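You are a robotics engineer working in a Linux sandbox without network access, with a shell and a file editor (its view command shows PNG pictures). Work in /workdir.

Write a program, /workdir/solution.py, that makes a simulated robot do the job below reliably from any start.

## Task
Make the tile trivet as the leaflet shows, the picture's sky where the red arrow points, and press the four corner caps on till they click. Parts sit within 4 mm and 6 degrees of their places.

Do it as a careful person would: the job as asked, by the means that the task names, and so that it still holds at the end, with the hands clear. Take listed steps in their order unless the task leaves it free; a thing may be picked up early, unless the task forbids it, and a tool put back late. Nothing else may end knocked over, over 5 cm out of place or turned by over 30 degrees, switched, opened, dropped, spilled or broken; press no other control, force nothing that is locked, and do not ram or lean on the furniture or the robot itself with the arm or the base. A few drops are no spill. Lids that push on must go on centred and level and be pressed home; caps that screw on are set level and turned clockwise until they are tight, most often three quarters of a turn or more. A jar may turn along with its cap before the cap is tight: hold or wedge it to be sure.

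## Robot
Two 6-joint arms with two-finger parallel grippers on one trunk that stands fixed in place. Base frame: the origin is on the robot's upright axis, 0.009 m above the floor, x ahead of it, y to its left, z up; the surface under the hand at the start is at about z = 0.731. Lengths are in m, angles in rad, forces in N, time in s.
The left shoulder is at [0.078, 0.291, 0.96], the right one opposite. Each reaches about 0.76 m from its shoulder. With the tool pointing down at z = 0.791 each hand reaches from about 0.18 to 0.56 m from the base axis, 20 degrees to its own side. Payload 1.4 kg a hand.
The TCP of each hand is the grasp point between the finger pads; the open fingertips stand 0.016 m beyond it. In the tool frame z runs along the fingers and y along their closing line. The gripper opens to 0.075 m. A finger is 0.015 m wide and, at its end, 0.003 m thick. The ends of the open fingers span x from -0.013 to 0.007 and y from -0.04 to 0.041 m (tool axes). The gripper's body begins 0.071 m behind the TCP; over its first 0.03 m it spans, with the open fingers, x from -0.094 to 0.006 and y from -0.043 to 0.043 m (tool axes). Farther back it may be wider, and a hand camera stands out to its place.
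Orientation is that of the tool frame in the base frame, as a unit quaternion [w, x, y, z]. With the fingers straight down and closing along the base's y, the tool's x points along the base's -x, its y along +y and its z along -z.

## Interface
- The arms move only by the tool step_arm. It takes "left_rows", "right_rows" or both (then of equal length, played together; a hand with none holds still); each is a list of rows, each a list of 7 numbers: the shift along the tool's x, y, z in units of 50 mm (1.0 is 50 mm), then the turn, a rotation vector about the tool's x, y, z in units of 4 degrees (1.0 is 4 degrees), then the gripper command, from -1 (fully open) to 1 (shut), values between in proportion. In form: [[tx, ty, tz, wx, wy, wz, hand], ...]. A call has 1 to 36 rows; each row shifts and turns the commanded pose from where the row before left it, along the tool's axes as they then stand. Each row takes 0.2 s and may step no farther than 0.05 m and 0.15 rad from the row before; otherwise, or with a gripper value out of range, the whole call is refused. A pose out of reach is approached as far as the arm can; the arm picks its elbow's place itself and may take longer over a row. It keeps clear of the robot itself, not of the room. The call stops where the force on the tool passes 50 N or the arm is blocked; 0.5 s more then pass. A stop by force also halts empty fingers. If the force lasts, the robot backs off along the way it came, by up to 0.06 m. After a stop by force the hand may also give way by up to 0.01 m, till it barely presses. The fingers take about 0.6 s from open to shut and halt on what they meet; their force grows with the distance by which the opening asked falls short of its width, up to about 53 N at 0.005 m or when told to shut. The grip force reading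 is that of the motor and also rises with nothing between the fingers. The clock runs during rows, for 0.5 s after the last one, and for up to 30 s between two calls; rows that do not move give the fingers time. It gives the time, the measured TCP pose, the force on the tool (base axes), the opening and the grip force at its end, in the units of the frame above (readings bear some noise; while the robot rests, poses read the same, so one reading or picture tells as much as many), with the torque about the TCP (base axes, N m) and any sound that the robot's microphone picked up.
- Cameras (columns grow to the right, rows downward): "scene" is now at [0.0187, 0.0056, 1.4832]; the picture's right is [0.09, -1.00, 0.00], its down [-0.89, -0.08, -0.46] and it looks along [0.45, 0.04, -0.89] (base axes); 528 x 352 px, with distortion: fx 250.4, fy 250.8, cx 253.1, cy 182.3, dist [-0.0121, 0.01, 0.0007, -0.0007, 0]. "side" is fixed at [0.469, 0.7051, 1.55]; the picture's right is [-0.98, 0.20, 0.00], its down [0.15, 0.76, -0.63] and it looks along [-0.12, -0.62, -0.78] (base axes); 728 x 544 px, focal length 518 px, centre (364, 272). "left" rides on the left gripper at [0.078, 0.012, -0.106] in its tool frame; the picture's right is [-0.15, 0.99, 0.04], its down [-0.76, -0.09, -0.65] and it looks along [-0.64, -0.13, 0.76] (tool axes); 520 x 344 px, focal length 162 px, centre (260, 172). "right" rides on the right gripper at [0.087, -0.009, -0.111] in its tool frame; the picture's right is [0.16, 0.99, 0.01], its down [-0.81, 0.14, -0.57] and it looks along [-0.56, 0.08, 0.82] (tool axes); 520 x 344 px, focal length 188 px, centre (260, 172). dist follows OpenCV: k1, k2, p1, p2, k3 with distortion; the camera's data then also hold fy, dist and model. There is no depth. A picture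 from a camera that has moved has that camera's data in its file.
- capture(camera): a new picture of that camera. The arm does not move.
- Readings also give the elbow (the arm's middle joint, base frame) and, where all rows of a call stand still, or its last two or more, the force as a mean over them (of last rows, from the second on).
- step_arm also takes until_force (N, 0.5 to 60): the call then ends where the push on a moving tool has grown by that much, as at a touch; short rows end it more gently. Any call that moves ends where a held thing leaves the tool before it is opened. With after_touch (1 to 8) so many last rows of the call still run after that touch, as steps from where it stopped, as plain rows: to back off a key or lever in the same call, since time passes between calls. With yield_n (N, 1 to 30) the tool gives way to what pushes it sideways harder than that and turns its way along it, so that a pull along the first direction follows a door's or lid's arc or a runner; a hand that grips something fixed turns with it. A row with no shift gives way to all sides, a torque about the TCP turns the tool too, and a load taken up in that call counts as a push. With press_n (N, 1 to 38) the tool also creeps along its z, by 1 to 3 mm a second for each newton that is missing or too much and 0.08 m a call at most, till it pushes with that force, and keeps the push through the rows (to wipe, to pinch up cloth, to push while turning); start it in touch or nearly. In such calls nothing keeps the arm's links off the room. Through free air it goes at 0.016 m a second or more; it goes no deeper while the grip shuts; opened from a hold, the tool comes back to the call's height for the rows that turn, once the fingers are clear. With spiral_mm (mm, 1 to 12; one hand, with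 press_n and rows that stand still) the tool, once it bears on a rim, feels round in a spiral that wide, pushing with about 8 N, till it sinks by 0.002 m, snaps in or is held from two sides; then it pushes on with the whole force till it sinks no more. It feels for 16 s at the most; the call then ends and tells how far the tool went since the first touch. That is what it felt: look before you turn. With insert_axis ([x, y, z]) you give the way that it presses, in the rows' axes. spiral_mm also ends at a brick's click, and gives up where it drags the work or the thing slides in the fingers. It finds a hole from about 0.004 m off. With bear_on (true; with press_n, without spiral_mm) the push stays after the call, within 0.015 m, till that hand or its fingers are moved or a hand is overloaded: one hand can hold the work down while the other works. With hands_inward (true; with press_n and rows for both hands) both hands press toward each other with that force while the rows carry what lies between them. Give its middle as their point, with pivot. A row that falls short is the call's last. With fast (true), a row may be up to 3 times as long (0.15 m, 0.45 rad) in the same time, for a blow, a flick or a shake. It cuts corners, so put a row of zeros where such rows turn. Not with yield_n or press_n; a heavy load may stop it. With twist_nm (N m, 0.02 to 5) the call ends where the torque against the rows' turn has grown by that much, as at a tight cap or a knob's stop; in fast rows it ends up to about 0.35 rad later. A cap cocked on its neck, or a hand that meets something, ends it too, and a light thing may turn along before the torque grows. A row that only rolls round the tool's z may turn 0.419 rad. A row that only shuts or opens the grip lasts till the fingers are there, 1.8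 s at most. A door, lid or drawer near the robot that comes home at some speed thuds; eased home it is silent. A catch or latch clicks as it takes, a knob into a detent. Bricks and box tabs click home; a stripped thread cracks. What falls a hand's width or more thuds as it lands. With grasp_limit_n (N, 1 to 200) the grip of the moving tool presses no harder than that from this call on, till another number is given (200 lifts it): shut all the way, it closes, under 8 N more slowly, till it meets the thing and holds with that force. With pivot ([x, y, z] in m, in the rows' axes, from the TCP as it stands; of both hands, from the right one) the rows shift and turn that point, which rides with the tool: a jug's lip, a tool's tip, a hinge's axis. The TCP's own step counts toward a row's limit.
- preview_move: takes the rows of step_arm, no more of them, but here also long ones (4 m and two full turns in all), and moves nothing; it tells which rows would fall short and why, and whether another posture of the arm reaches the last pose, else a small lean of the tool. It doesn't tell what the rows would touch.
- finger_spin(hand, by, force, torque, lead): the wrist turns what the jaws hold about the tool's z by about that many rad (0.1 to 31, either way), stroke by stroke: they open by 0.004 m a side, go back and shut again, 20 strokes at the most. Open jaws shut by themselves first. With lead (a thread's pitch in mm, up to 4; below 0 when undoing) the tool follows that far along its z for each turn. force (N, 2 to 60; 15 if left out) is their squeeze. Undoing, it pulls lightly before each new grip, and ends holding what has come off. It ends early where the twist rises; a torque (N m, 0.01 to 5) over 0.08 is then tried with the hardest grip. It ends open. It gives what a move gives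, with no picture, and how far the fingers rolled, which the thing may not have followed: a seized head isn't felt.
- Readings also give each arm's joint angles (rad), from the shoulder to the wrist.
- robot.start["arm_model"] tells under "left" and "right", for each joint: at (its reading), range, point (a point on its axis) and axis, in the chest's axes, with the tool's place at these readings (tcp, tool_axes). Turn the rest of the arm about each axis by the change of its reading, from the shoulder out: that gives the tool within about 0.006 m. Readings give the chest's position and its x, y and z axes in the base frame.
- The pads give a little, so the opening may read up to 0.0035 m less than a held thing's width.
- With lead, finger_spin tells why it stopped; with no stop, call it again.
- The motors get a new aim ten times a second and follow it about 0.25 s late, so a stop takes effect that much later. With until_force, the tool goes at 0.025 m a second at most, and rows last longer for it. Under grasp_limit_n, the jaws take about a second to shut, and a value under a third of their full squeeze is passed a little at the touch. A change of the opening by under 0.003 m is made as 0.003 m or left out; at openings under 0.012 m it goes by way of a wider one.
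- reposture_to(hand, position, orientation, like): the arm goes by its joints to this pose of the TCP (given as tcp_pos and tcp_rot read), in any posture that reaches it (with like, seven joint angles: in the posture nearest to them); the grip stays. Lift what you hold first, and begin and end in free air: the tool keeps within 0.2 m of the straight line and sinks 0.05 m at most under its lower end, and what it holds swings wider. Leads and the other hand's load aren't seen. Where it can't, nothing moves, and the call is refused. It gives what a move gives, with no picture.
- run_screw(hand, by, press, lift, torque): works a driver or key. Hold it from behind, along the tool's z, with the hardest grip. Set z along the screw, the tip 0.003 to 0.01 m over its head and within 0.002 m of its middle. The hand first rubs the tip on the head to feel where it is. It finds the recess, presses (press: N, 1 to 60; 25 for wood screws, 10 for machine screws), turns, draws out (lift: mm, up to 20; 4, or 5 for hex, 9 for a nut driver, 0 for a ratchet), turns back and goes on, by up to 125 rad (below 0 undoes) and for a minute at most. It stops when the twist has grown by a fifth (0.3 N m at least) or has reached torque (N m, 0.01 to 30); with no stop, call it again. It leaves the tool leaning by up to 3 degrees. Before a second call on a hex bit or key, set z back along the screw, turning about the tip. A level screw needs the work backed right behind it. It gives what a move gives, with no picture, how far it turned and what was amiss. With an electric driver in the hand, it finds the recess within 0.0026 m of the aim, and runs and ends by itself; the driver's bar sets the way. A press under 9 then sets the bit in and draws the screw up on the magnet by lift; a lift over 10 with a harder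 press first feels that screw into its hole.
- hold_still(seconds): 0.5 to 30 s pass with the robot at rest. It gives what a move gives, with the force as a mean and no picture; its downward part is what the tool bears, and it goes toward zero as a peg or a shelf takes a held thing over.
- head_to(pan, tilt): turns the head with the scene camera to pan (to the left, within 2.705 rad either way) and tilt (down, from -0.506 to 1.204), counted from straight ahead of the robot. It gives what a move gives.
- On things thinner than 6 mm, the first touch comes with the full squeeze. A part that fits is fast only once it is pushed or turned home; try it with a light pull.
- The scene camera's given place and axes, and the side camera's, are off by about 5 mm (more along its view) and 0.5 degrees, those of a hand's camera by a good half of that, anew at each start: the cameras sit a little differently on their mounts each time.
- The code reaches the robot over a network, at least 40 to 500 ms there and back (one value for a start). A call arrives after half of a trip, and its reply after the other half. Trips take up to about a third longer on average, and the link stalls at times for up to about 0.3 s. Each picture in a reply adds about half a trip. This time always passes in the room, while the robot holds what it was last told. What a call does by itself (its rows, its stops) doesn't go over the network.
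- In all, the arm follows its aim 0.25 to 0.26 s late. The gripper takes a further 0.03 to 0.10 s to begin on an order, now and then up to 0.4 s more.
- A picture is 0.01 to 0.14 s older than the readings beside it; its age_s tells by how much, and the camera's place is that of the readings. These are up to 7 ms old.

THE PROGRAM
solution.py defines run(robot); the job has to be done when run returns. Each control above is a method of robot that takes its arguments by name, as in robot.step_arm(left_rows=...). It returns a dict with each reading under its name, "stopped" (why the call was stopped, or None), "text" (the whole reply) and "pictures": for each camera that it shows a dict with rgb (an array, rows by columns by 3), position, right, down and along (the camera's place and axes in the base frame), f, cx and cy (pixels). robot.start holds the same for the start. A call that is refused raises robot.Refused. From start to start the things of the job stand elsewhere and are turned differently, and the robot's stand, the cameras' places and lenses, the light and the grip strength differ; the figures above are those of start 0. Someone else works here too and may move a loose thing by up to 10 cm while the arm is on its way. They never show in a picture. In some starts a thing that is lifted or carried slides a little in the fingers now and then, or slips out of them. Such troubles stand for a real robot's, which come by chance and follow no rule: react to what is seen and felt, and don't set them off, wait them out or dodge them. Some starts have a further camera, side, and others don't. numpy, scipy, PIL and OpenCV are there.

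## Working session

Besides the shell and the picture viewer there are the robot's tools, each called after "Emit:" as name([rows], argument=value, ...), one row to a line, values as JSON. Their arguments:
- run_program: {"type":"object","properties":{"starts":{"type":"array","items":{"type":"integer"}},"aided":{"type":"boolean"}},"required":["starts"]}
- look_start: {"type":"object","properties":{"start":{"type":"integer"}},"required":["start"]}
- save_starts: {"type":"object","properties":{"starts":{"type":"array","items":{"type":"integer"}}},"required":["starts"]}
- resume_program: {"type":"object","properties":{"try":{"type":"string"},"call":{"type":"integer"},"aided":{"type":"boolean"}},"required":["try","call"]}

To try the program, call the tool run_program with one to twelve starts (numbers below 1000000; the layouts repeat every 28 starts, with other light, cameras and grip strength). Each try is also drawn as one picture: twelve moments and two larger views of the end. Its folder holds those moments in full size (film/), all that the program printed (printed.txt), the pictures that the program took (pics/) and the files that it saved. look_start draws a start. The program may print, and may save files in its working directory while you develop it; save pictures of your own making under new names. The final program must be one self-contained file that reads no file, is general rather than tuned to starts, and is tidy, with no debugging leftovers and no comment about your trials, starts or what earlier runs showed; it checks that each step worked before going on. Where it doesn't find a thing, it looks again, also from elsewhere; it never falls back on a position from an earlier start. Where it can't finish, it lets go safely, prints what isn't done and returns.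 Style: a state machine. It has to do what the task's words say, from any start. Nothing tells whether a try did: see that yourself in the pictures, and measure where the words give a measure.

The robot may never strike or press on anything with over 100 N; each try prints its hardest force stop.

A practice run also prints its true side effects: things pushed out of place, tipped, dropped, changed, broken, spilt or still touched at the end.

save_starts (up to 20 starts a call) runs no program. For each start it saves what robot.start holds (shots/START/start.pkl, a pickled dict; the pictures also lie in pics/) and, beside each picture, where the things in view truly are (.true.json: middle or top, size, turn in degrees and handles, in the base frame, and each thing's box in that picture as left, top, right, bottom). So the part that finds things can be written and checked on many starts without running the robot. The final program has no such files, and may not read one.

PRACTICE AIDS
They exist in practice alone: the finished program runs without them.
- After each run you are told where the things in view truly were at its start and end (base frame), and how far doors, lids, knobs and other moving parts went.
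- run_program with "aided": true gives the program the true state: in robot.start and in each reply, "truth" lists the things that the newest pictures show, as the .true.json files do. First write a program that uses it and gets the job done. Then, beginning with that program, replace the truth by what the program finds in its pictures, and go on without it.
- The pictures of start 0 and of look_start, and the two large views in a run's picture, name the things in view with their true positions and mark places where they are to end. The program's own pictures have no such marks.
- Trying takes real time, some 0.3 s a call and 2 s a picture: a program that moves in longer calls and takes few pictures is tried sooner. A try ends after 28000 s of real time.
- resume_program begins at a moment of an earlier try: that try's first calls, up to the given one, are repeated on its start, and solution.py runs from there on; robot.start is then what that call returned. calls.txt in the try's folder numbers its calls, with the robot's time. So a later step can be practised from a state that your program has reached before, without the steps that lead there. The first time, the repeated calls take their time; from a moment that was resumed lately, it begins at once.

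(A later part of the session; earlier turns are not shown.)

```bash
cd /workdir && cat src/40*.py src/50*.py
```

```text
# ---------------------------------------------------------------- the arms

TIP = shift(z=0.016)
WIDEST = 0.075
ROW_UNITS = np.repeat([0.05, 4 * DEG], 3)
LOST_MOTION = np.array([0.0052, 0.0055, 0.001, 0.001, 0.0033, 0.002])  # to friction and play
STIFFNESS = np.array([70, 70, 70, 10, 10, 10])  # of the joints, in N m per rad
HARDEST_PRESS = 45
FINGER = MM * np.array([[9, -1.5, 17], [-9, -1.5, 17], [9, 5, 17], [9, 14, -15], [9, 34, -52],
                        [9, 34, -72], [-90, -1.5, -72]])
PALM = MM * np.array([[8, 70, -58], [8, -70, -58], [0, 60, -160], [0, -60, -160]])


def hand_at(spot, tilt=0.0, roll=0.0):
    """The tool pose with the fingertips at a spot, closing along its y, leaning along its x."""
    return spot @ spin(X, roll) @ spin(Y, -np.asarray(tilt)) @ DOWN @ inverse(TIP)


def windup_for(side, joints, force):
    """How far the aim has to lead the joints for the fingertips to bear straight down."""
    heights = (forward(side, joints[..., None, :] + 1e-4 * np.eye(7, 6)) @ TIP)[..., 2, 3]
    return force * (heights[..., 6:] - heights[..., :6]) / 1e-4 / STIFFNESS


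class Arm:
    """One arm with its gripper and camera. Its poses are true ones, not readings."""

    overhang = 0.0  # how much farther the fingertips stand out than the camera's views suggest

    def __init__(self, robot, side):
        self.robot, self.side = robot, side
        self.errors = np.zeros(len(ERROR_SPREAD))
        self.swing, self.lead, self.windup = 0.0, np.zeros(6), np.zeros(6)
        self.note(robot.start)
        self.opening, self.clicked = self.width, False
        self.load = self.hold = None  # the part in the fingers, and its pose in the tool's frame

    def note(self, reply):
        w, x, y, z = reply[self.side + "_tcp_rot"]
        self.reading = shift(*reply[self.side + "_tcp_pos"])
        self.reading[:3, :3] = Rotation.from_quat([x, y, z, w]).as_matrix()
        self.joints = backward(self.side, self.reading)
        # The first joint's link trails its motor by the play in the gear.
        self.swing = np.clip(self.swing, self.joints[0] - BACKLASH, self.joints[0] + BACKLASH)
        self.joints[0] = self.swing
        self.width = reply[self.side + "_width"]

    @property
    def pose(self):
        return self.pose_at(self.joints)

    def pose_at(self, joints):
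        return true_pose(self.side, joints, self.errors) @ shift(z=self.overhang)

    def joints_for(self, pose):
        pose = inverse(arm_mount(self.side, self.errors)) @ pose @ shift(z=-self.overhang)
        joints = backward(self.side, pose, JOINTS_LOW[2] + max(self.errors[2], 0))
        return joints - joint_errors(joints - joint_errors(joints, self.errors), self.errors)

    def reaches(self, pose, margin=0.06):
        joints, margin = self.joints_for(pose), margin * np.array([1, 1, 3, 1, 1, 1])
        return ((joints > JOINTS_LOW + margin) & (joints < JOINTS_HIGH - margin)).all(-1)

    def play(self, steps):
        """Sends steps (shift and turn in the tool's axes) as rows; returns the last reply."""
        rows = [[*(step / ROW_UNITS).tolist(), float(1 - 2 * min(self.opening / WIDEST, 1))]
                for step in steps]
        for first in range(0, len(rows), 36):
            reply = self.robot.step_arm(**{self.side + "_rows": rows[first:first + 36]})
            self.note(reply)
            self.clicked |= any(sound in str(reply.get("heard")) for sound in ("snap", "click"))
            if reply["stopped"]:
                self.lead = self.windup = np.zeros(6)
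                raise Setback(reply["stopped"])
        return reply

    def drive(self, joints):
        """Sends a row for each set of joint angles, aiming ahead by the motion that gets lost."""
        aims = [self.joints + self.lead]
        for before, after in zip([self.joints, *joints], joints):
            self.lead = np.clip(self.lead + 1.5 * (after - before), -LOST_MOTION, LOST_MOTION)
            aims.append(after + self.lead)
        aims = forward(self.side, np.array(aims))
        return self.play(between(aims[:-1], aims[1:]))

    def follow(self, path, stride):
        """Moves through closely spaced poses, slowing down toward the last."""
        joints = np.r_[[self.joints], self.joints_for(path).clip(JOINTS_LOW, JOINTS_HIGH)]
        poses = forward(self.side, joints)
        steps = between(poses[:-1], poses[1:])
        rows = np.r_[0, np.cumsum(np.maximum(length(steps[:, :3]) / stride, length(steps[:, 3:]) / 0.11))]
        left = np.r_[np.arange(int(rows[-1]), 0, -1), 0.3, 0]
        marks = rows[-1] - left[left <= rows[-1]]
        return self.drive(np.column_stack([np.interp(marks, rows, joint) for joint in joints.T]))

    def go(self, goal, stride=0.012):
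        """Moves along a straight line."""
        self.follow(straight(self.pose, goal), stride)

    def route(self, goal, pull):
        """Poses on a way to the goal that draws in by pull, but keeps off the arm's own column."""
        shoulder, stage = SHOULDERS[self.side], np.linspace(-0.25, 1.25, 90)
        share = stage.clip(0, 1)
        poses = self.pose_at(self.joints + np.outer(share, self.joints_for(goal) - self.joints))
        swung = origin(poses) - shoulder
        x, y, z = (swung[0] + np.outer(share, swung[-1] - swung[0])).T
        radius = np.maximum(np.hypot(x, y) - pull * (1 - 4 * np.abs(stage - share)),
                            np.minimum(length(swung[:, :2]), 0.3))
        bearing = np.arctan2(y, x)
        poses = spin(Z, bearing - np.arctan2(swung[:, 1], swung[:, 0])) @ poses
        poses[:, :3, 3] = shoulder + np.c_[radius * np.cos(bearing), radius * np.sin(bearing), z]
        return poses

    def settle(self, goal, tolerance, most_strain=0.025):
        """Goes to the goal and takes up what the soft joints leave over.

        Returns the strain: how far beyond the goal that has put the aim.
        """
        strain = np.zeros(3)
        self.go(goal)
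        for attempt in range(6):
            miss = origin(goal) - origin(self.pose)
            if length(miss) < tolerance * (1 + 0.15 * attempt):
                break
            strain += miss
            if length(strain) > most_strain:
                raise Setback("something is in the hand's way")
            self.go(goal)
        return strain

    def nudge(self, vector, stride=0.005):
        """Shifts the aim by a vector; against something, that makes a light push."""
        return self.follow(straight(self.pose, shift(*vector) @ self.pose), stride)

    def stir(self, radius):
        """Leads the aim round a level spiral, out and back in."""
        angle = np.linspace(0, 4 * np.pi, 60)
        out = radius * np.sin(angle / 4)
        self.follow(shift(out * np.cos(angle), out * np.sin(angle)) @ self.pose, 0.005)

    def press(self, force):
        """Winds the joints up so that the resting fingertips bear straight down with this force."""
        windup = windup_for(self.side, self.joints, force)
        rows = int(np.abs(windup - self.windup).sum() / 0.04) + 3
        aims = forward(self.side, self.joints + np.linspace(self.windup, windup, rows))
        reply = self.play(np.r_[between(aims[:-1], aims[1:]), np.zeros((1, 6))])
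        if not force or "out of reach" not in reply["text"]:
            self.windup = windup

    def press_home(self):
        """Bears down harder and harder until there is a click, and tells whether there was."""
        for force in range(10, HARDEST_PRESS + 1, 5):
            if not self.clicked:
                self.press(force)
        self.press(0)
        return self.clicked

    def grip(self, opening):
        self.opening = opening
        self.play(np.zeros((2, 6)))

    def holds(self):
        return self.load is not None and self.width > self.load.shape.thinnest - 4 * MM

    def camera_at(self, joints, mount, errors):
        return true_pose(self.side, joints, errors) @ mount @ from_twist(errors[CAMERA_MOUNT])

    def look(self):
        picture = self.robot.capture(camera=self.side)["pictures"][self.side]
        self.mount = inverse(self.reading) @ camera_pose(picture)
        pose, view = self.pose, View(picture, self.camera_at(self.joints, self.mount, self.errors))
        for hand in 1, -1:
            view.blank(carried(pose, (FINGER + [0, self.width / 2, 0]) * [1, hand, 1]))
        view.blank(carried(pose, PALM))
        return view


def sightings_in(looks, shape, board, least):
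    """For each arm's good looks at the board: joints, camera mount and the board in that camera."""
    sightings = {arm: [] for arm, *_ in looks}
    for arm, joints, mount, view in looks:
        view.pose = arm.camera_at(joints, mount, arm.errors)
        guess, _ = view.search(shape, board, 0.06, SMALL_TURNS["board"], 3 * MM)
        found, share = view.fit(shape, guess, np.repeat([0.02, 0.1], 3), radii=(10, 6, 4, 2, 2))
        if share > 0.8:
            sightings[arm].append((joints, mount, inverse(view.pose) @ found))
    if min(map(len, sightings.values())) < least:
        raise Setback("too few good views of the board")
    return sightings


def calibrate(sightings, board):
    """Finds the arms' errors from their sightings of the resting board.

    Returns the board's true pose and the factor by which the kit is larger than assumed.
    """
    arms = list(sightings)
    spread = np.r_[0.012, 0.012, 0.02, 0.008, 0.03, np.tile(ERROR_SPREAD, len(arms))]
    noise = np.repeat([0.35 * MM, 0.09 * DEG], 3)

    def unpack(values):
        values = values * spread
        return board @ level(*values[:4]), 1 + values[4], values[5:].reshape(len(arms), -1)

    def misfit(values):
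        place, factor, all_errors = unpack(values)
        misses = [values]
        for arm, errors in zip(arms, all_errors):
            joints, mounts, seen = map(np.array, zip(*sightings[arm]))
            seen[:, :3, 3] *= factor
            misses += list(between(place, arm.camera_at(joints, mounts, errors) @ seen) / noise)
        return np.concatenate(misses)

    place, factor, all_errors = unpack(least_squares(misfit, 0 * spread, loss="soft_l1", f_scale=2,
                                                     ftol=1e-5).x)
    for arm, errors in zip(arms, all_errors):
        arm.errors = errors
    return place, factor
# ---------------------------------------------------------------- the table and what is on it

TABLE_HEIGHT = 0.735  # roughly; the calibration finds it
CELL = 2 * MM
MAP_X, MAP_Y = np.arange(0, 1.0, CELL), np.arange(-0.9, 0.9, CELL)
COLUMNS = MM * np.array([box(55, 55, 850, 990, 60, y) for y in (-300, 300)])
ALL_TURNS = {"board": np.arange(0, 360, 10) * DEG, "tile": np.arange(0, 360, 15) * DEG,
             "rail": np.arange(-90, 90, 3) * DEG, "cap": np.zeros(1)}
SMALL_TURNS = {"board": np.arange(-12, 13, 2) * DEG, "tile": np.arange(-15, 16, 3) * DEG,
               "rail": np.arange(-5, 6) * DEG, "cap": np.zeros(1)}
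WIDE_TURNS = np.arange(-40, 41, 4) * DEG
FAIR_LIKENESS, GOOD_LIKENESS = 0.5, 0.68


class Part:
    """A piece of the kit: where it lies, and its slot on the board once it is built in."""

    def __init__(self, name, shape):
        self.name, self.shape = name, shape
        self.pose = None
        self.slot = None
        self.score = 0.0


def map_cells(points):
    """Index of the map cell under each point."""
    return (np.clip(np.round((points[..., 1] - MAP_Y[0]) / CELL), 0, len(MAP_Y) - 1).astype(int),
            np.clip(np.round((points[..., 0] - MAP_X[0]) / CELL), 0, len(MAP_X) - 1).astype(int))


def depth_inside(mask):
    return CELL * cv2.distanceTransform(mask.astype(np.uint8), cv2.DIST_L2, 5)


def footprint(pose, corners):
    """The four corners of a box's base, in map pixels."""
    (x0, y0, _), (x1, y1, _) = corners
    rows, columns = map_cells(carried(pose, np.array([[x0, y0, 0], [x1, y0, 0],
                                                      [x1, y1, 0], [x0, y1, 0]])))
    return np.int32(np.c_[columns, rows])


class Table:
    """What is known of the table top: its height, its free area and the kit's parts."""

    def __init__(self, arms, scale, board_pose):
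        self.arms, self.unit = arms, scale * MM
        self.height = board_pose[2, 3] - BOARD_HEIGHT * self.unit
        self.board = Part("board", board_shape(scale))
        self.board.pose = board_pose
        self.parts = [Part(f"tile {column + 1} of row {row + 1}", tile_shape(scale, row, column))
                      for row in range(3) for column in range(4)]
        for name, shape, count in (("short rail", rail_shape(scale, False), 2),
                                   ("long rail", rail_shape(scale, True), 2),
                                   ("cap", cap_shape(scale), 4)):
            self.parts += [Part(name, shape) for _ in range(count)]
        self.bare = self.top = self.fixtures = self.walls = self.earlier = self.changed = None
        self.false_finds = []
        self.vain_tries = []  # tool poses at which the present step met a setback

    def loose(self):
        return [part for part in self.parts if part.slot is None and part.pose is not None]

    def built(self):
        return [part for part in self.parts if part.slot is not None]

    def missing(self):
        return [part for part in self.parts if part.slot is None and part.pose is None]

    def lying_in(self, area):
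        return [part for part in self.loose()
                if area[map_cells(carried(part.pose, part.shape.underside))].any()]

    def on_table(self, part):
        return part.pose[2, 3] < self.height + 4 * MM

    def look_of(self, part):
        return part.shape if self.on_table(part) else part.shape.trimmed()

    def solids(self, without=None):
        """Shape and pose of the board, as far as it is built, and of the loose parts."""
        return [(part.shape, part.pose) for part in [self.board] + self.loose() if part is not without]

    def laid_flat(self, view):
        rgb, seen = view.from_above(shift(z=self.height), MAP_X, MAP_Y)
        return tones(cv2.GaussianBlur(rgb, (0, 0), 1.5)), seen

    def find_surface(self, view):
        """Maps the bare table: the even surface that surrounds the board."""
        picture, seen = self.laid_flat(view)
        around = self.area([self.board], 0.08) & ~self.area([self.board], 0.02) & seen
        alike = (np.abs(picture - np.median(picture[around], 0)) < [0.3, 0.07, 0.1]).all(2)
        contrast = length(cv2.morphologyEx(picture, cv2.MORPH_GRADIENT, np.ones((3, 3))))
        patches = ndimage.label(depth_inside(seen & alike & (contrast < 0.04)) > 4 * MM)[0]
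        touching = np.flatnonzero(np.bincount(patches[around & (patches > 0)]) > 50)
        span = np.zeros(patches.shape, np.uint8)
        core = np.isin(patches, touching).astype(np.uint8)
        cv2.fillConvexPoly(span, cv2.convexHull(cv2.findNonZero(core)), 1)
        near = MAP_X < self.board.pose[0, 3] + 0.1
        self.bare = depth_inside(~((core > 0) | (patches > 0) & (span > 0) & near)) < 0.01

    def find_fixtures(self):
        """Maps what is neither table nor kit; behind the table's near edge it may stand tall."""
        self.bare |= self.area([self.board] + self.loose(), 0.015)
        self.top = depth_inside(depth_inside(~self.bare) < 0.018) > 0.018
        behind = ~self.top & np.maximum.accumulate(self.top, 1)
        self.fixtures = np.minimum(2 * depth_inside(behind), 0.3)
        self.walls = depth_inside(depth_inside(~behind) < 0.025)
        for corners in grown(np.array([PLATFORM, *COLUMNS]), 5 * MM):
            cv2.fillConvexPoly(self.fixtures, footprint(shift(), corners), corners[1, 2] - self.height)

    @staticmethod
    def area(parts, margin, moves=(shift(),)):
        """The map cells under these parts, after each of the moves."""
        mask = np.zeros((len(MAP_Y), len(MAP_X)), np.uint8)
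        for part in parts:
            for move in moves:
                bulk = grown(np.outer([-1, 1], part.shape.size), margin)
                cv2.fillConvexPoly(mask, footprint(move @ part.pose, bulk), 1)
        return mask > 0

    def heights(self, without, widest_skirt):
        """Height of the kit above the table, each thing with a 45 degree skirt as a margin."""
        layers = []
        for shape, pose in self.solids(without):
            for corners in shape.boxes:
                top = pose[2, 3] + corners[1, 2] - self.height
                layers += [(top - skirt, footprint(pose, grown(corners, skirt)))
                           for skirt in np.arange(0, min(top, widest_skirt + MM), CELL)]
        heights = np.zeros_like(self.fixtures)
        for height, corners in sorted(layers, key=lambda layer: layer[0]):
            cv2.fillConvexPoly(heights, corners, height)
        return heights

    def relief(self, without=None):
        """Height of all that the hands have to keep clear of."""
        return np.maximum(self.heights(without, 0.01), self.fixtures)

    def rests(self, part):
        """The ways in which a part may lie near its place: flat, or leaning on what is under it."""
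        points, near, heights = part.shape.underside, [0, -0.01, 0.01], self.heights(part, 0)
        planes = [UP * heights[map_cells(origin(part.pose))]] + [
            linprog(UP, -(points + UP), -ground, bounds=(None, None)).x
            for ground in heights[map_cells(carried(shift(*combinations(near, near)) @ part.pose, 0.85 * points))]]
        return [flat(part.pose, self.height + z) @ spin(Y, -x) @ spin(X, y)
                for x, y, z in dict.fromkeys(map(tuple, np.round(planes, 3))) if np.hypot(x, y) < 0.4]

    def review(self, view, undisturbed):
        """Follows the board and the loose parts in a new scene picture; forgets what is gone."""
        board = self.board
        guess, _ = view.search(board.shape, board.pose, 0.14, WIDE_TURNS, 5 * MM)
        board.pose, _ = view.measure(board.shape, guess, spread=ON_TABLE * [1, 1, 1e-3, 1e-3, 1e-3, 1])
        for part in self.built():
            part.pose = board.pose @ part.slot
        for part in self.loose():
            if view.shows(carried(part.pose, part.shape.underside)).mean() > 0.8:
                pose, score = view.search(self.look_of(part), part.pose, 0.021, SMALL_TURNS[part.shape.kind], 3 * MM)
                if score < part.score - 0.12:
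                    part.pose, undisturbed = None, False
                elif length(origin(pose) - origin(part.pose)) > 0.018:
                    part.pose = pose
                part.score = max(part.score, score - 0.03)
        picture, seen = self.laid_flat(view)
        picture -= np.median(picture[seen & self.bare], 0)
        if undisturbed or self.earlier is None:
            self.earlier = picture
        self.changed = cv2.blur(length(picture - self.earlier), (7, 7)) > 0.12

    def doubt(self, part):
        """Forgets where a part lies, and is slower to find it there again."""
        self.false_finds.append((part.shape, origin(part.pose)))
        part.pose = None

    def identify(self, view, part):
        """Checks in a close picture which tile lies there, and which way up."""
        turns = np.add.outer(np.arange(0, 360, 90), [-8, 0, 8]).ravel() * DEG
        found = {tile: view.search(tile.shape, part.pose, 0.021, turns, 3 * MM) for tile in self.parts
                 if tile.shape.kind == "tile" and tile.slot is None}
        tile = max(found, key=lambda other: found[other][1] + 0.02 * (other is part))
        pose, score = found[tile]
        if score > GOOD_LIKENESS and (tile is not part or abs(between(part.pose, pose)[5]) > 45 * DEG):
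            part.pose = None
            tile.pose, tile.score = pose, FAIR_LIKENESS
            raise Setback(f"the {part.name} looks different from close by")

    def discover(self, views, least):
        """Looks all over the table for the missing parts."""
        missing = self.missing()
        self.match(views, [part for part in missing if part.shape.kind != "cap"], least, 0.09, 0.35)
        self.match(views, [part for part in missing if part.shape.kind == "cap"], least, 0.05, 0.8)
        self.find_fixtures()

    def match(self, views, missing, least, window, least_table):
        """Gives the parts the best matches that have enough table in a window round them.

        On the board, it only takes places where the picture has changed.
        """
        middle = shift(0.47, -0.05, self.height)
        known = self.bare | self.area([self.board] + self.loose(), 0.012) | (MAP_X < 0.225)
        table = cv2.blur(np.float32(known), (int(window / CELL),) * 2)
        board = self.area([self.board], 6 * MM)
        ways, scores, turns = {}, {}, {}
        for shape in {part.shape for part in missing}:
            looks = [shape] + [shape.trimmed()] * bool((board & self.changed).any())
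            ways[shape] = [(view, look) for look in looks for view in views]
            places, scores[shape], turns[shape] = map(np.array, zip(*(
                view.likeness(look, middle, (0.35, 0.75), ALL_TURNS[shape.kind], 4 * MM) for view, look in ways[shape])))
            points = carried(middle, places[0])
            cells = map_cells(points)
            scores[shape][len(views):] *= board[cells]
            scores[shape] -= np.maximum(least_table - table[cells], 0)
            for doubted, spot in self.false_finds:
                scores[shape] -= 0.15 * (doubted is shape) * (length(points - spot) < 0.03)
            lookalikes = [part for part in self.built() if part.shape.kind == shape.kind == "rail"]
            scores[shape] -= (self.area(lookalikes, 6 * MM) | board & ~(self.changed & (shape.kind != "cap")))[cells]
        while missing:
            vacant = ~self.area(self.loose(), 6 * MM)[cells]
            part = max(missing, key=lambda other: (scores[other.shape] * vacant).max())
            missing.remove(part)
            shape = part.shape
            which, best = np.unravel_index((scores[shape] * vacant).argmax(), scores[shape].shape)
            view, look = ways[shape][which]
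            guess = self.rested(shape, level(*points[best], turns[shape][which, best]), origin(view.pose))
            pose, score = view.search(look, guess, 0.004, SMALL_TURNS[shape.kind], 3 * MM)
            if min(score, scores[shape][which, best] + 0.1) > least:
                part.pose, part.score = pose, score if view is views[0] else FAIR_LIKENESS

    def rested(self, shape, pose, eye):
        """Moves a part that was seen from the eye up along that line, onto the board under it."""
        boxes = grown(self.board.shape.boxes, 2 * MM)
        for height in np.array([RAIL_HEIGHT, TILE_HEIGHT, 0]) * self.unit + self.board.pose[2, 3]:
            higher = shift(*(eye - origin(pose)) * (height - pose[2, 3]) / (eye[2] - pose[2, 3])) @ pose
            points = carried(inverse(self.board.pose) @ higher, shape.underside)[:, None]
            if ((points > boxes[:, 0]) & (points < boxes[:, 1])).all(2).any(1).mean() > 0.5:
                return higher
        return pose


def find_board(view, shape, height):
    """The bare board's pose anywhere in the scene picture; its height follows from its size."""
    guess, score = view.search(shape, shift(0.47, 0, height), (0.28, 0.55), ALL_TURNS["board"], 6 * MM)
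    pose, share = view.fit(shape, guess, [0.02, 0.02, 0.08, 1e-4, 1e-4, 0.1], radii=(6, 4, 3, 2, 2))
    if score < FAIR_LIKENESS or share < 0.4:
        raise Setback("the board is not in view")
    return pose
```

```bash
cd /workdir && cat src/60*.py
```

```text
# ---------------------------------------------------------------- planning

HOVER = 0.045
JAW_ROOM = 0.009
LAST_PUSH = 0.013
CARRY_TILTS = np.array([-30, -15, 0, 10, 20, 30, 38, 45]) * DEG
BUILD_TILTS = np.array([-10, 0, 5, 10, 15, 20, 25, 30]) * DEG
# Costs rank the ways to do a thing: about 0 is easy, 10 is risky.
DETOUR_COST, AWKWARD_SLOT, AWKWARD_GRASP, HOPELESS = 4.0, 3.0, 9.0, 100.0
Move = collections.namedtuple("Move", "cost arm part grasp goal")


def cheapest(moves):
    return min(moves, key=lambda move: move.cost)


def hand_points(opening):
    """Points on the outside of the gripper and its camera, in the tool's frame."""
    finger = MM * np.array([[7, 0, 16], [-7, 0, 16], [7, 3, 16], [0, 3, 16], [-7, 3, 16], [-17, 3, 6],
                            [-32, 4, -9], [-55, 15, -32], [-90, 30, -71], [7, 12, -9], [7, 30, -52]])
    body = MM * np.array([[6, 46, -75], [0, 46, -105], [-94, 46, -105], [-80, 30, -170],
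                          [-10, 35, -170], [85, 25, -92], [103, 25, -105], [45, 10, -125]])
    half = np.r_[finger + [0, opening / 2, 0], body]
    return np.r_[half, half * [1, -1, 1]]


def opening_for(shape):
    return 2 * shape.size[1] + JAW_ROOM


def grasps_for(shape, building):
    """Tool poses in the part's frame, and what each costs.

    For building, tiles are held at their upper and lower edges, and rails so that the
    hand camera sees one of their holes.
    """
    sides, offsets = np.array([0, 180]), np.zeros(1)
    if shape.kind == "cap":
        sides = np.arange(0, 360, 20)
    elif shape.kind == "tile":
        sides, offsets = (sides, [0.004]) if building else (np.arange(0, 360, 90), [-0.008, 0.004, 0.016])
    else:
        offsets = [shape.size[0] - 0.076] if building else np.linspace(-0.7, 0.7, 7) * shape.size[0]
    side, offset, tilt = combinations(sides * DEG, offsets, BUILD_TILTS if building else CARRY_TILTS)
    corner = 7 * MM * np.sin(tilt)
    spots = spin(Z, side) @ shift(corner - offset, 0, 2 * MM + np.abs(corner))
    cost = (tilt / (0.25 if building else 0.5)) ** 2 + 2 * (offset / shape.size[0]) ** 2
    return hand_at(spots, tilt), cost


def effort(table, relief, arm, poses, opening):
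    """What it costs to have the hand at these poses: infinite out of reach, high among things."""
    cost = np.full(poses.shape[:-2], np.inf)
    able = arm.reaches(poses)
    able[able] = arm.reaches(raised(poses[able], HOVER))
    points = carried(poses[able], hand_points(opening))
    intrusion = np.maximum(relief[map_cells(points)] + table.height - points[..., 2], 0).max(-1, initial=0)
    elbow = arm.joints_for(poses[able])[:, 2]
    cost[able] = (np.minimum((intrusion / 0.0025) ** 2, 4000 * intrusion)
                  + 8 * np.maximum(0.85 - elbow, 0) + 3 * np.maximum(elbow - 2.5, 0))
    return cost


def mistrust(table, poses):
    """An added cost for hand poses like those that were tried in vain."""
    return sum(6 * (length((origin(poses) - origin(vain))[..., :2]) < 0.022)
               * (np.abs(poses[..., :3, 1] @ vain[:3, 1]) > 0.9) for vain in table.vain_tries)


def grasp_costs(table, arm, part, poses, building):
    """The cost of each grasp for the part lying at each of the poses."""
    grasps, cost = grasps_for(part.shape, building)
    hands = poses[:, None] @ grasps
    return cost + mistrust(table, hands) + effort(table, table.relief(part), arm, hands, opening_for(part.shape))


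def easiest_grasp(table, part, poses):
    return np.min([grasp_costs(table, arm, part, poses, False).min(1) for arm in table.arms], 0)


def hard_to_grasp(table, part):
    limit = AWKWARD_GRASP if table.on_table(part) else AWKWARD_SLOT
    return easiest_grasp(table, part, part.pose[None])[0] > limit


def pressing_cost(arm, poses):
    """A hard press puts the aim far beyond the hand, and even that has to keep off the robot."""
    cost, able = np.zeros(poses.shape[:-2]), arm.reaches(poses)
    joints = arm.joints_for(poses[able])
    joints += windup_for(arm.side, joints, 0.85 * HARDEST_PRESS)
    nearest = carried(forward(arm.side, joints), hand_points(0))[..., 0].min(-1)
    beyond = np.maximum(joints - JOINTS_HIGH, JOINTS_LOW - joints).max(-1)
    cost[able] = 400 * np.maximum(PLATFORM[1, 0] - nearest, 0) + 40 * np.maximum(beyond, 0)
    return cost


def entry(shape, slot):
    """Where a tile is set down: short of its slot or, as the last one of a row, below that row."""
    width = 2 * shape.size[0]
    return slot @ (shift(-4 * MM, -width - 8 * MM) if slot[0, 3] > width else shift(4 * MM, -LAST_PUSH))


def slot_costs(table, arm, shape, slots, boards):
    """The cost of each grasp at each slot, for each pose of the board, which has to stay in sight."""
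    grasps, boards = grasps_for(shape, True)[0], boards[:, None, None]
    hands = slots[:, None] @ grasps
    cost = effort(table, table.fixtures, arm, boards @ hands, opening_for(shape))
    if shape.kind == "tile":
        entering = boards @ entry(shape, slots[0]) @ grasps
        cost = np.maximum(cost, effort(table, table.fixtures, arm, entering, opening_for(shape)))
    elif shape.kind == "cap":
        cost += pressing_cost(arm, boards @ hands)
    return cost + 80 * np.maximum(length(origin(hands @ arm.mount)[..., :2]) - 0.16, 0)


def best_of(part, arm, cost, goals, grasps):
    goal, grasp = np.unravel_index(cost.argmin(), cost.shape)
    return Move(cost.min(), arm, part, grasps[grasp], goals[goal])


def best_build(table, part, slots):
    """The cheapest way to bring the part straight to its slot."""
    board = table.board.pose
    return cheapest(best_of(part, arm, grasp_costs(table, arm, part, part.pose[None], True)
                            + slot_costs(table, arm, part.shape, slots, board[None])[0],
                            board @ slots, grasps_for(part.shape, True)[0]) for arm in table.arms)


def resting_places(table, part, reserved=False):
    """Free poses on the table for the part, and what each costs for being cramped."""
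    others = [other for other in [table.board] + table.loose() if other is not part]
    room = depth_inside(table.top & ~(table.area(others, 0) | reserved) & (MAP_X > 0.2))
    turns = {"cap": [0, 90, 180, 270], "tile": np.arange(0, 360, 30), "rail": np.arange(0, 360, 15)}
    x, y, turn = combinations(np.arange(0.24, 0.58, 0.02), np.arange(-0.66, 0.6, 0.02), turns[part.shape.kind])
    poses = level(x, y, table.height, turn * DEG)
    clearance = room[map_cells(carried(poses, part.shape.underside))].min(1)
    free = np.flatnonzero(clearance >= min(0.012, clearance.max()))
    chosen = np.random.default_rng(0).permutation(free)[:1500]
    return poses[chosen], 100 * np.maximum(0.028 - clearance[chosen], 0)


def best_detour(table, part, slots, board, reserved=False):
    """The cheapest move to a place on the table from which the part can be built in."""
    places, cramped = resting_places(table, part, reserved)
    onward = np.min([(grasp_costs(table, arm, part, places, True)
                      + slot_costs(table, arm, part.shape, slots, board[None])[0].min(0)).min(1)
                     for arm in table.arms], 0)
    # Failing that, a place between the arms lets the other one take over.
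    onward = np.minimum(onward, 10 + 30 * length(origin(places)[:, :2] - [0.33, 0]))
    later = DETOUR_COST + cramped + onward + 2 * length(origin(places) - origin(part.pose))
    grasps, counted_twice = grasps_for(part.shape, False)
    return cheapest(best_of(part, arm, grasp_costs(table, arm, part, part.pose[None], False) - counted_twice
                            + grasp_costs(table, arm, part, places, False) + later[:, None],
                            places, grasps) for arm in table.arms)


def best_turn(table, part, top):
    """The cheapest way to give a fallen cap a quarter turn that brings its top up."""
    grasps, cost = grasps_for(part.shape, False)
    leaning = -(part.pose @ grasps)[:, :3, 2]
    suits = (leaning[:, 2] < np.cos(40 * DEG)) & ((leaning @ top > 0.69) | (top[2] < -0.5))
    middle = shift(z=0.85 * part.shape.size[0])
    places, cramped = resting_places(table, part)
    moves = []
    for arm in table.arms:
        first = np.where(suits, grasp_costs(table, arm, part, part.pose[None], False)[0] - cost, np.inf)
        grasp = grasps[first.argmin()]
        axis = np.cross(UP, grasp[:3, 2])
        goals = places @ middle @ from_twist(np.r_[0, 0, 0, 85 * DEG * axis / length(axis)]) @ inverse(middle)
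        later = (effort(table, table.relief(part), arm, raised(goals @ grasp, 5 * MM), opening_for(part.shape))
                 + 3 * cramped + 10 * length(origin(places) - origin(part.pose)))
        moves.append(Move(first.min() + later.min(), arm, part, grasp, goals[later.argmin()]))
    return cheapest(moves)


def touches_for(part, outward):
    """Tool poses with a shut fingertip on the part's top, the way each leans, and what it costs.

    A cap is too small for that: the fingertip goes over it and hooks behind it.
    """
    size, hooked = part.shape.size, part.shape.kind == "cap"
    spots, twists = ([0], [-90, 90]) if hooked else ([-1, 0, 1], [-90, 0, 90])
    x, y, swing, lean, twist = combinations(spots, spots, outward + np.arange(0, 360, 20) * DEG,
                                            np.array([5, 25, 42, 50, 57]) * DEG, np.array(twists) * DEG)
    inner = np.clip(size - 0.01, 0, 0.06)
    spots = level(*carried(part.pose, np.c_[x * inner[0], y * inner[1], 0 * x + size[2]]).T, swing)
    if hooked:
        spots = spots @ shift(size[0] + 2 * MM + 6 * MM * np.tan(lean), 0, -7 * MM)
    heel = shift(7 * MM * np.cos(twist), -3 * MM * np.sin(twist))
    return hand_at(spots, lean) @ spin(Z, twist) @ heel, swing, (lean / 0.5) ** 2 + np.abs(x) + np.abs(y)


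def best_drag(table, part):
    """The best way to drag a part with a fingertip, to where it is easier to grasp."""
    bearing, way = np.meshgrid(heading(table.board.pose) + np.arange(0, 360, 18) * DEG,
                               np.arange(0.025, 0.11, 0.02), indexing="ij")
    moved = shift(way * np.cos(bearing), way * np.sin(bearing)) @ part.pose
    heights, cells = table.heights(part, 0.01), map_cells(carried(moved, part.shape.underside))
    climb = np.maximum(heights[cells] - heights[map_cells(carried(part.pose, part.shape.underside))], 0)
    floor = heights[map_cells(origin(moved))]
    crossing = (3000 * (climb + 0.02 * ~table.top[cells]).mean(2).cumsum(1) + 10 * way
                + 1000 * np.abs(heights[cells] - floor[..., None]).mean(2)
                + len(table.vain_tries) * np.random.default_rng(len(table.vain_tries)).random((len(way), 1)))
    moved, goals = moved.reshape(-1, 4, 4), flat(moved, table.height + floor).reshape(-1, 4, 4)
    later = np.minimum(easiest_grasp(table, part, goals), 20 + 60 * length(origin(goals)[:, :2] - [0.35, 0]))
    relief, moves = table.relief(part), []
    for arm in table.arms:
        away = origin(part.pose) - SHOULDERS[arm.side]
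        hands, swing, cost = touches_for(part, np.arctan2(away[1], away[0]))
        cost += effort(table, relief, arm, hands, 0) + mistrust(table, hands)
        best = cost.argsort()[:60]
        touches = inverse(part.pose) @ hands[best]
        cost = cost[best] + effort(table, relief, arm, moved[:, None] @ touches, 0)
        if part.shape.kind == "cap":
            cost += 40 * (1 + np.cos(bearing.reshape(-1, 1) - swing[best]))
        moves.append(best_of(part, arm, cost + (later + crossing.ravel())[:, None], goals, touches))
    return cheapest(moves)


def step_costs(table, steps, boards):
    """What each of the steps costs at best, for each pose of the board."""
    shapes = {part.name: part.shape for part in table.parts}
    return np.array([np.min([(slot_costs(table, arm, shapes[name], slots[:1], boards)[:, 0]
                              + grasps_for(shapes[name], True)[1]).min(1) for arm in table.arms], 0)
                     for name, slots in steps])


def awkwardness(table, steps, boards):
    work = step_costs(table, steps, boards).clip(0, 10)
    return 0.5 * work.sum(0) + 5 * np.maximum(work - AWKWARD_SLOT / 2, 0).sum(0)


def best_tow(table, steps):
    """The best way to pull the board by a peg into easier reach, and the area that it sweeps.

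    Its cost is negative if the tow is worth while.
    """
    board = table.board
    present = awkwardness(table, steps, board.pose[None])
    side, tilt = combinations(np.arange(0, 360, 30) * DEG, np.array([0, 20]) * DEG)
    bearing = np.arange(0, 360, 20) * DEG
    pull = 0.02 * np.c_[np.cos(bearing), np.sin(bearing), 0 * bearing]
    crowd = np.array([carried(part.pose, part.shape.underside) for part in table.loose()])
    tows = []
    for peg in [origin(slots[0]) for name, slots in steps if name == "cap"]:
        stages = [board.pose]
        for _ in range(7):  # the board swings into line behind the peg
            hitch = origin(stages[-1] @ shift(*peg))
            turn = np.cross(hitch - origin(stages[-1]), pull)[:, 2] / (2 * peg @ peg)
            stages.append(level(*(hitch + pull).T, heading(stages[-1]) + turn) @ shift(*-peg))
        stages = np.array(stages[1:])
        near = np.abs(carried(inverse(stages)[:, :, None], crowd)) < board.shape.size + [4 * MM, 4 * MM, 1]
        crossed = np.logical_or.accumulate(near.all(4).any(3)).sum(2).ravel()
        goals = stages.reshape(-1, 4, 4)
        overhang = (~table.top[map_cells(carried(goals, board.shape.underside))]).sum(1)
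        later = (awkwardness(table, steps, goals) - present + DETOUR_COST + 2.5 * crossed
                 + 3 * overhang + 15 * length(origin(goals) - origin(board.pose)))
        grasps = hand_at(shift(*peg) @ spin(Z, side) @ shift(3 * MM * tilt, 0, 1.5 * MM + 7 * MM * tilt), tilt)
        for arm in table.arms:
            cost = effort(table, table.fixtures, arm, np.r_[[board.pose], goals][:, None] @ grasps, 0.02)
            cost = cost[0] + cost[1:] + 4 * tilt + later[:, None]
            far, direction = np.unravel_index(cost.min(1).argmin(), stages.shape[:2])
            tows.append((best_of(board, arm, cost, goals, grasps), stages[:far + 1, direction]))
    tow, stages = min(tows, key=lambda option: option[0].cost)
    return tow, table.area([board], 4 * MM, stages @ inverse(board.pose))


def leaflet(unit):
    """The steps in their order: the part's name and the poses on the board that it may take."""
    def slots(x, y, z, turns):
        return level(x * unit, y * unit, z * unit, np.array(turns) * DEG)

    side, top = PEGS[1]
    packed = TILE_WIDTH * np.array([0.5, 1.5, 2.5])  # the tiles get pushed against the rails
    xs, ys = np.r_[packed - FIELD[0], FIELD[0] - packed[0]], FIELD[1] - packed
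    return ([("short rail", slots(x, 0, 0, [90, 270])) for x in (-side, side)]
            + [("long rail", slots(0, top, 0, [0, 180]))]
            + [(f"tile {column + 1} of row {row + 1}", slots(x, y, 0, [0]))
               for row, y in enumerate(ys) for column, x in enumerate(xs)]
            + [("long rail", slots(0, -top, 0, [0, 180]))]
            + [("cap", slots(*peg, RAIL_HEIGHT, np.arange(0, 360, 20))) for peg in PEGS])
```

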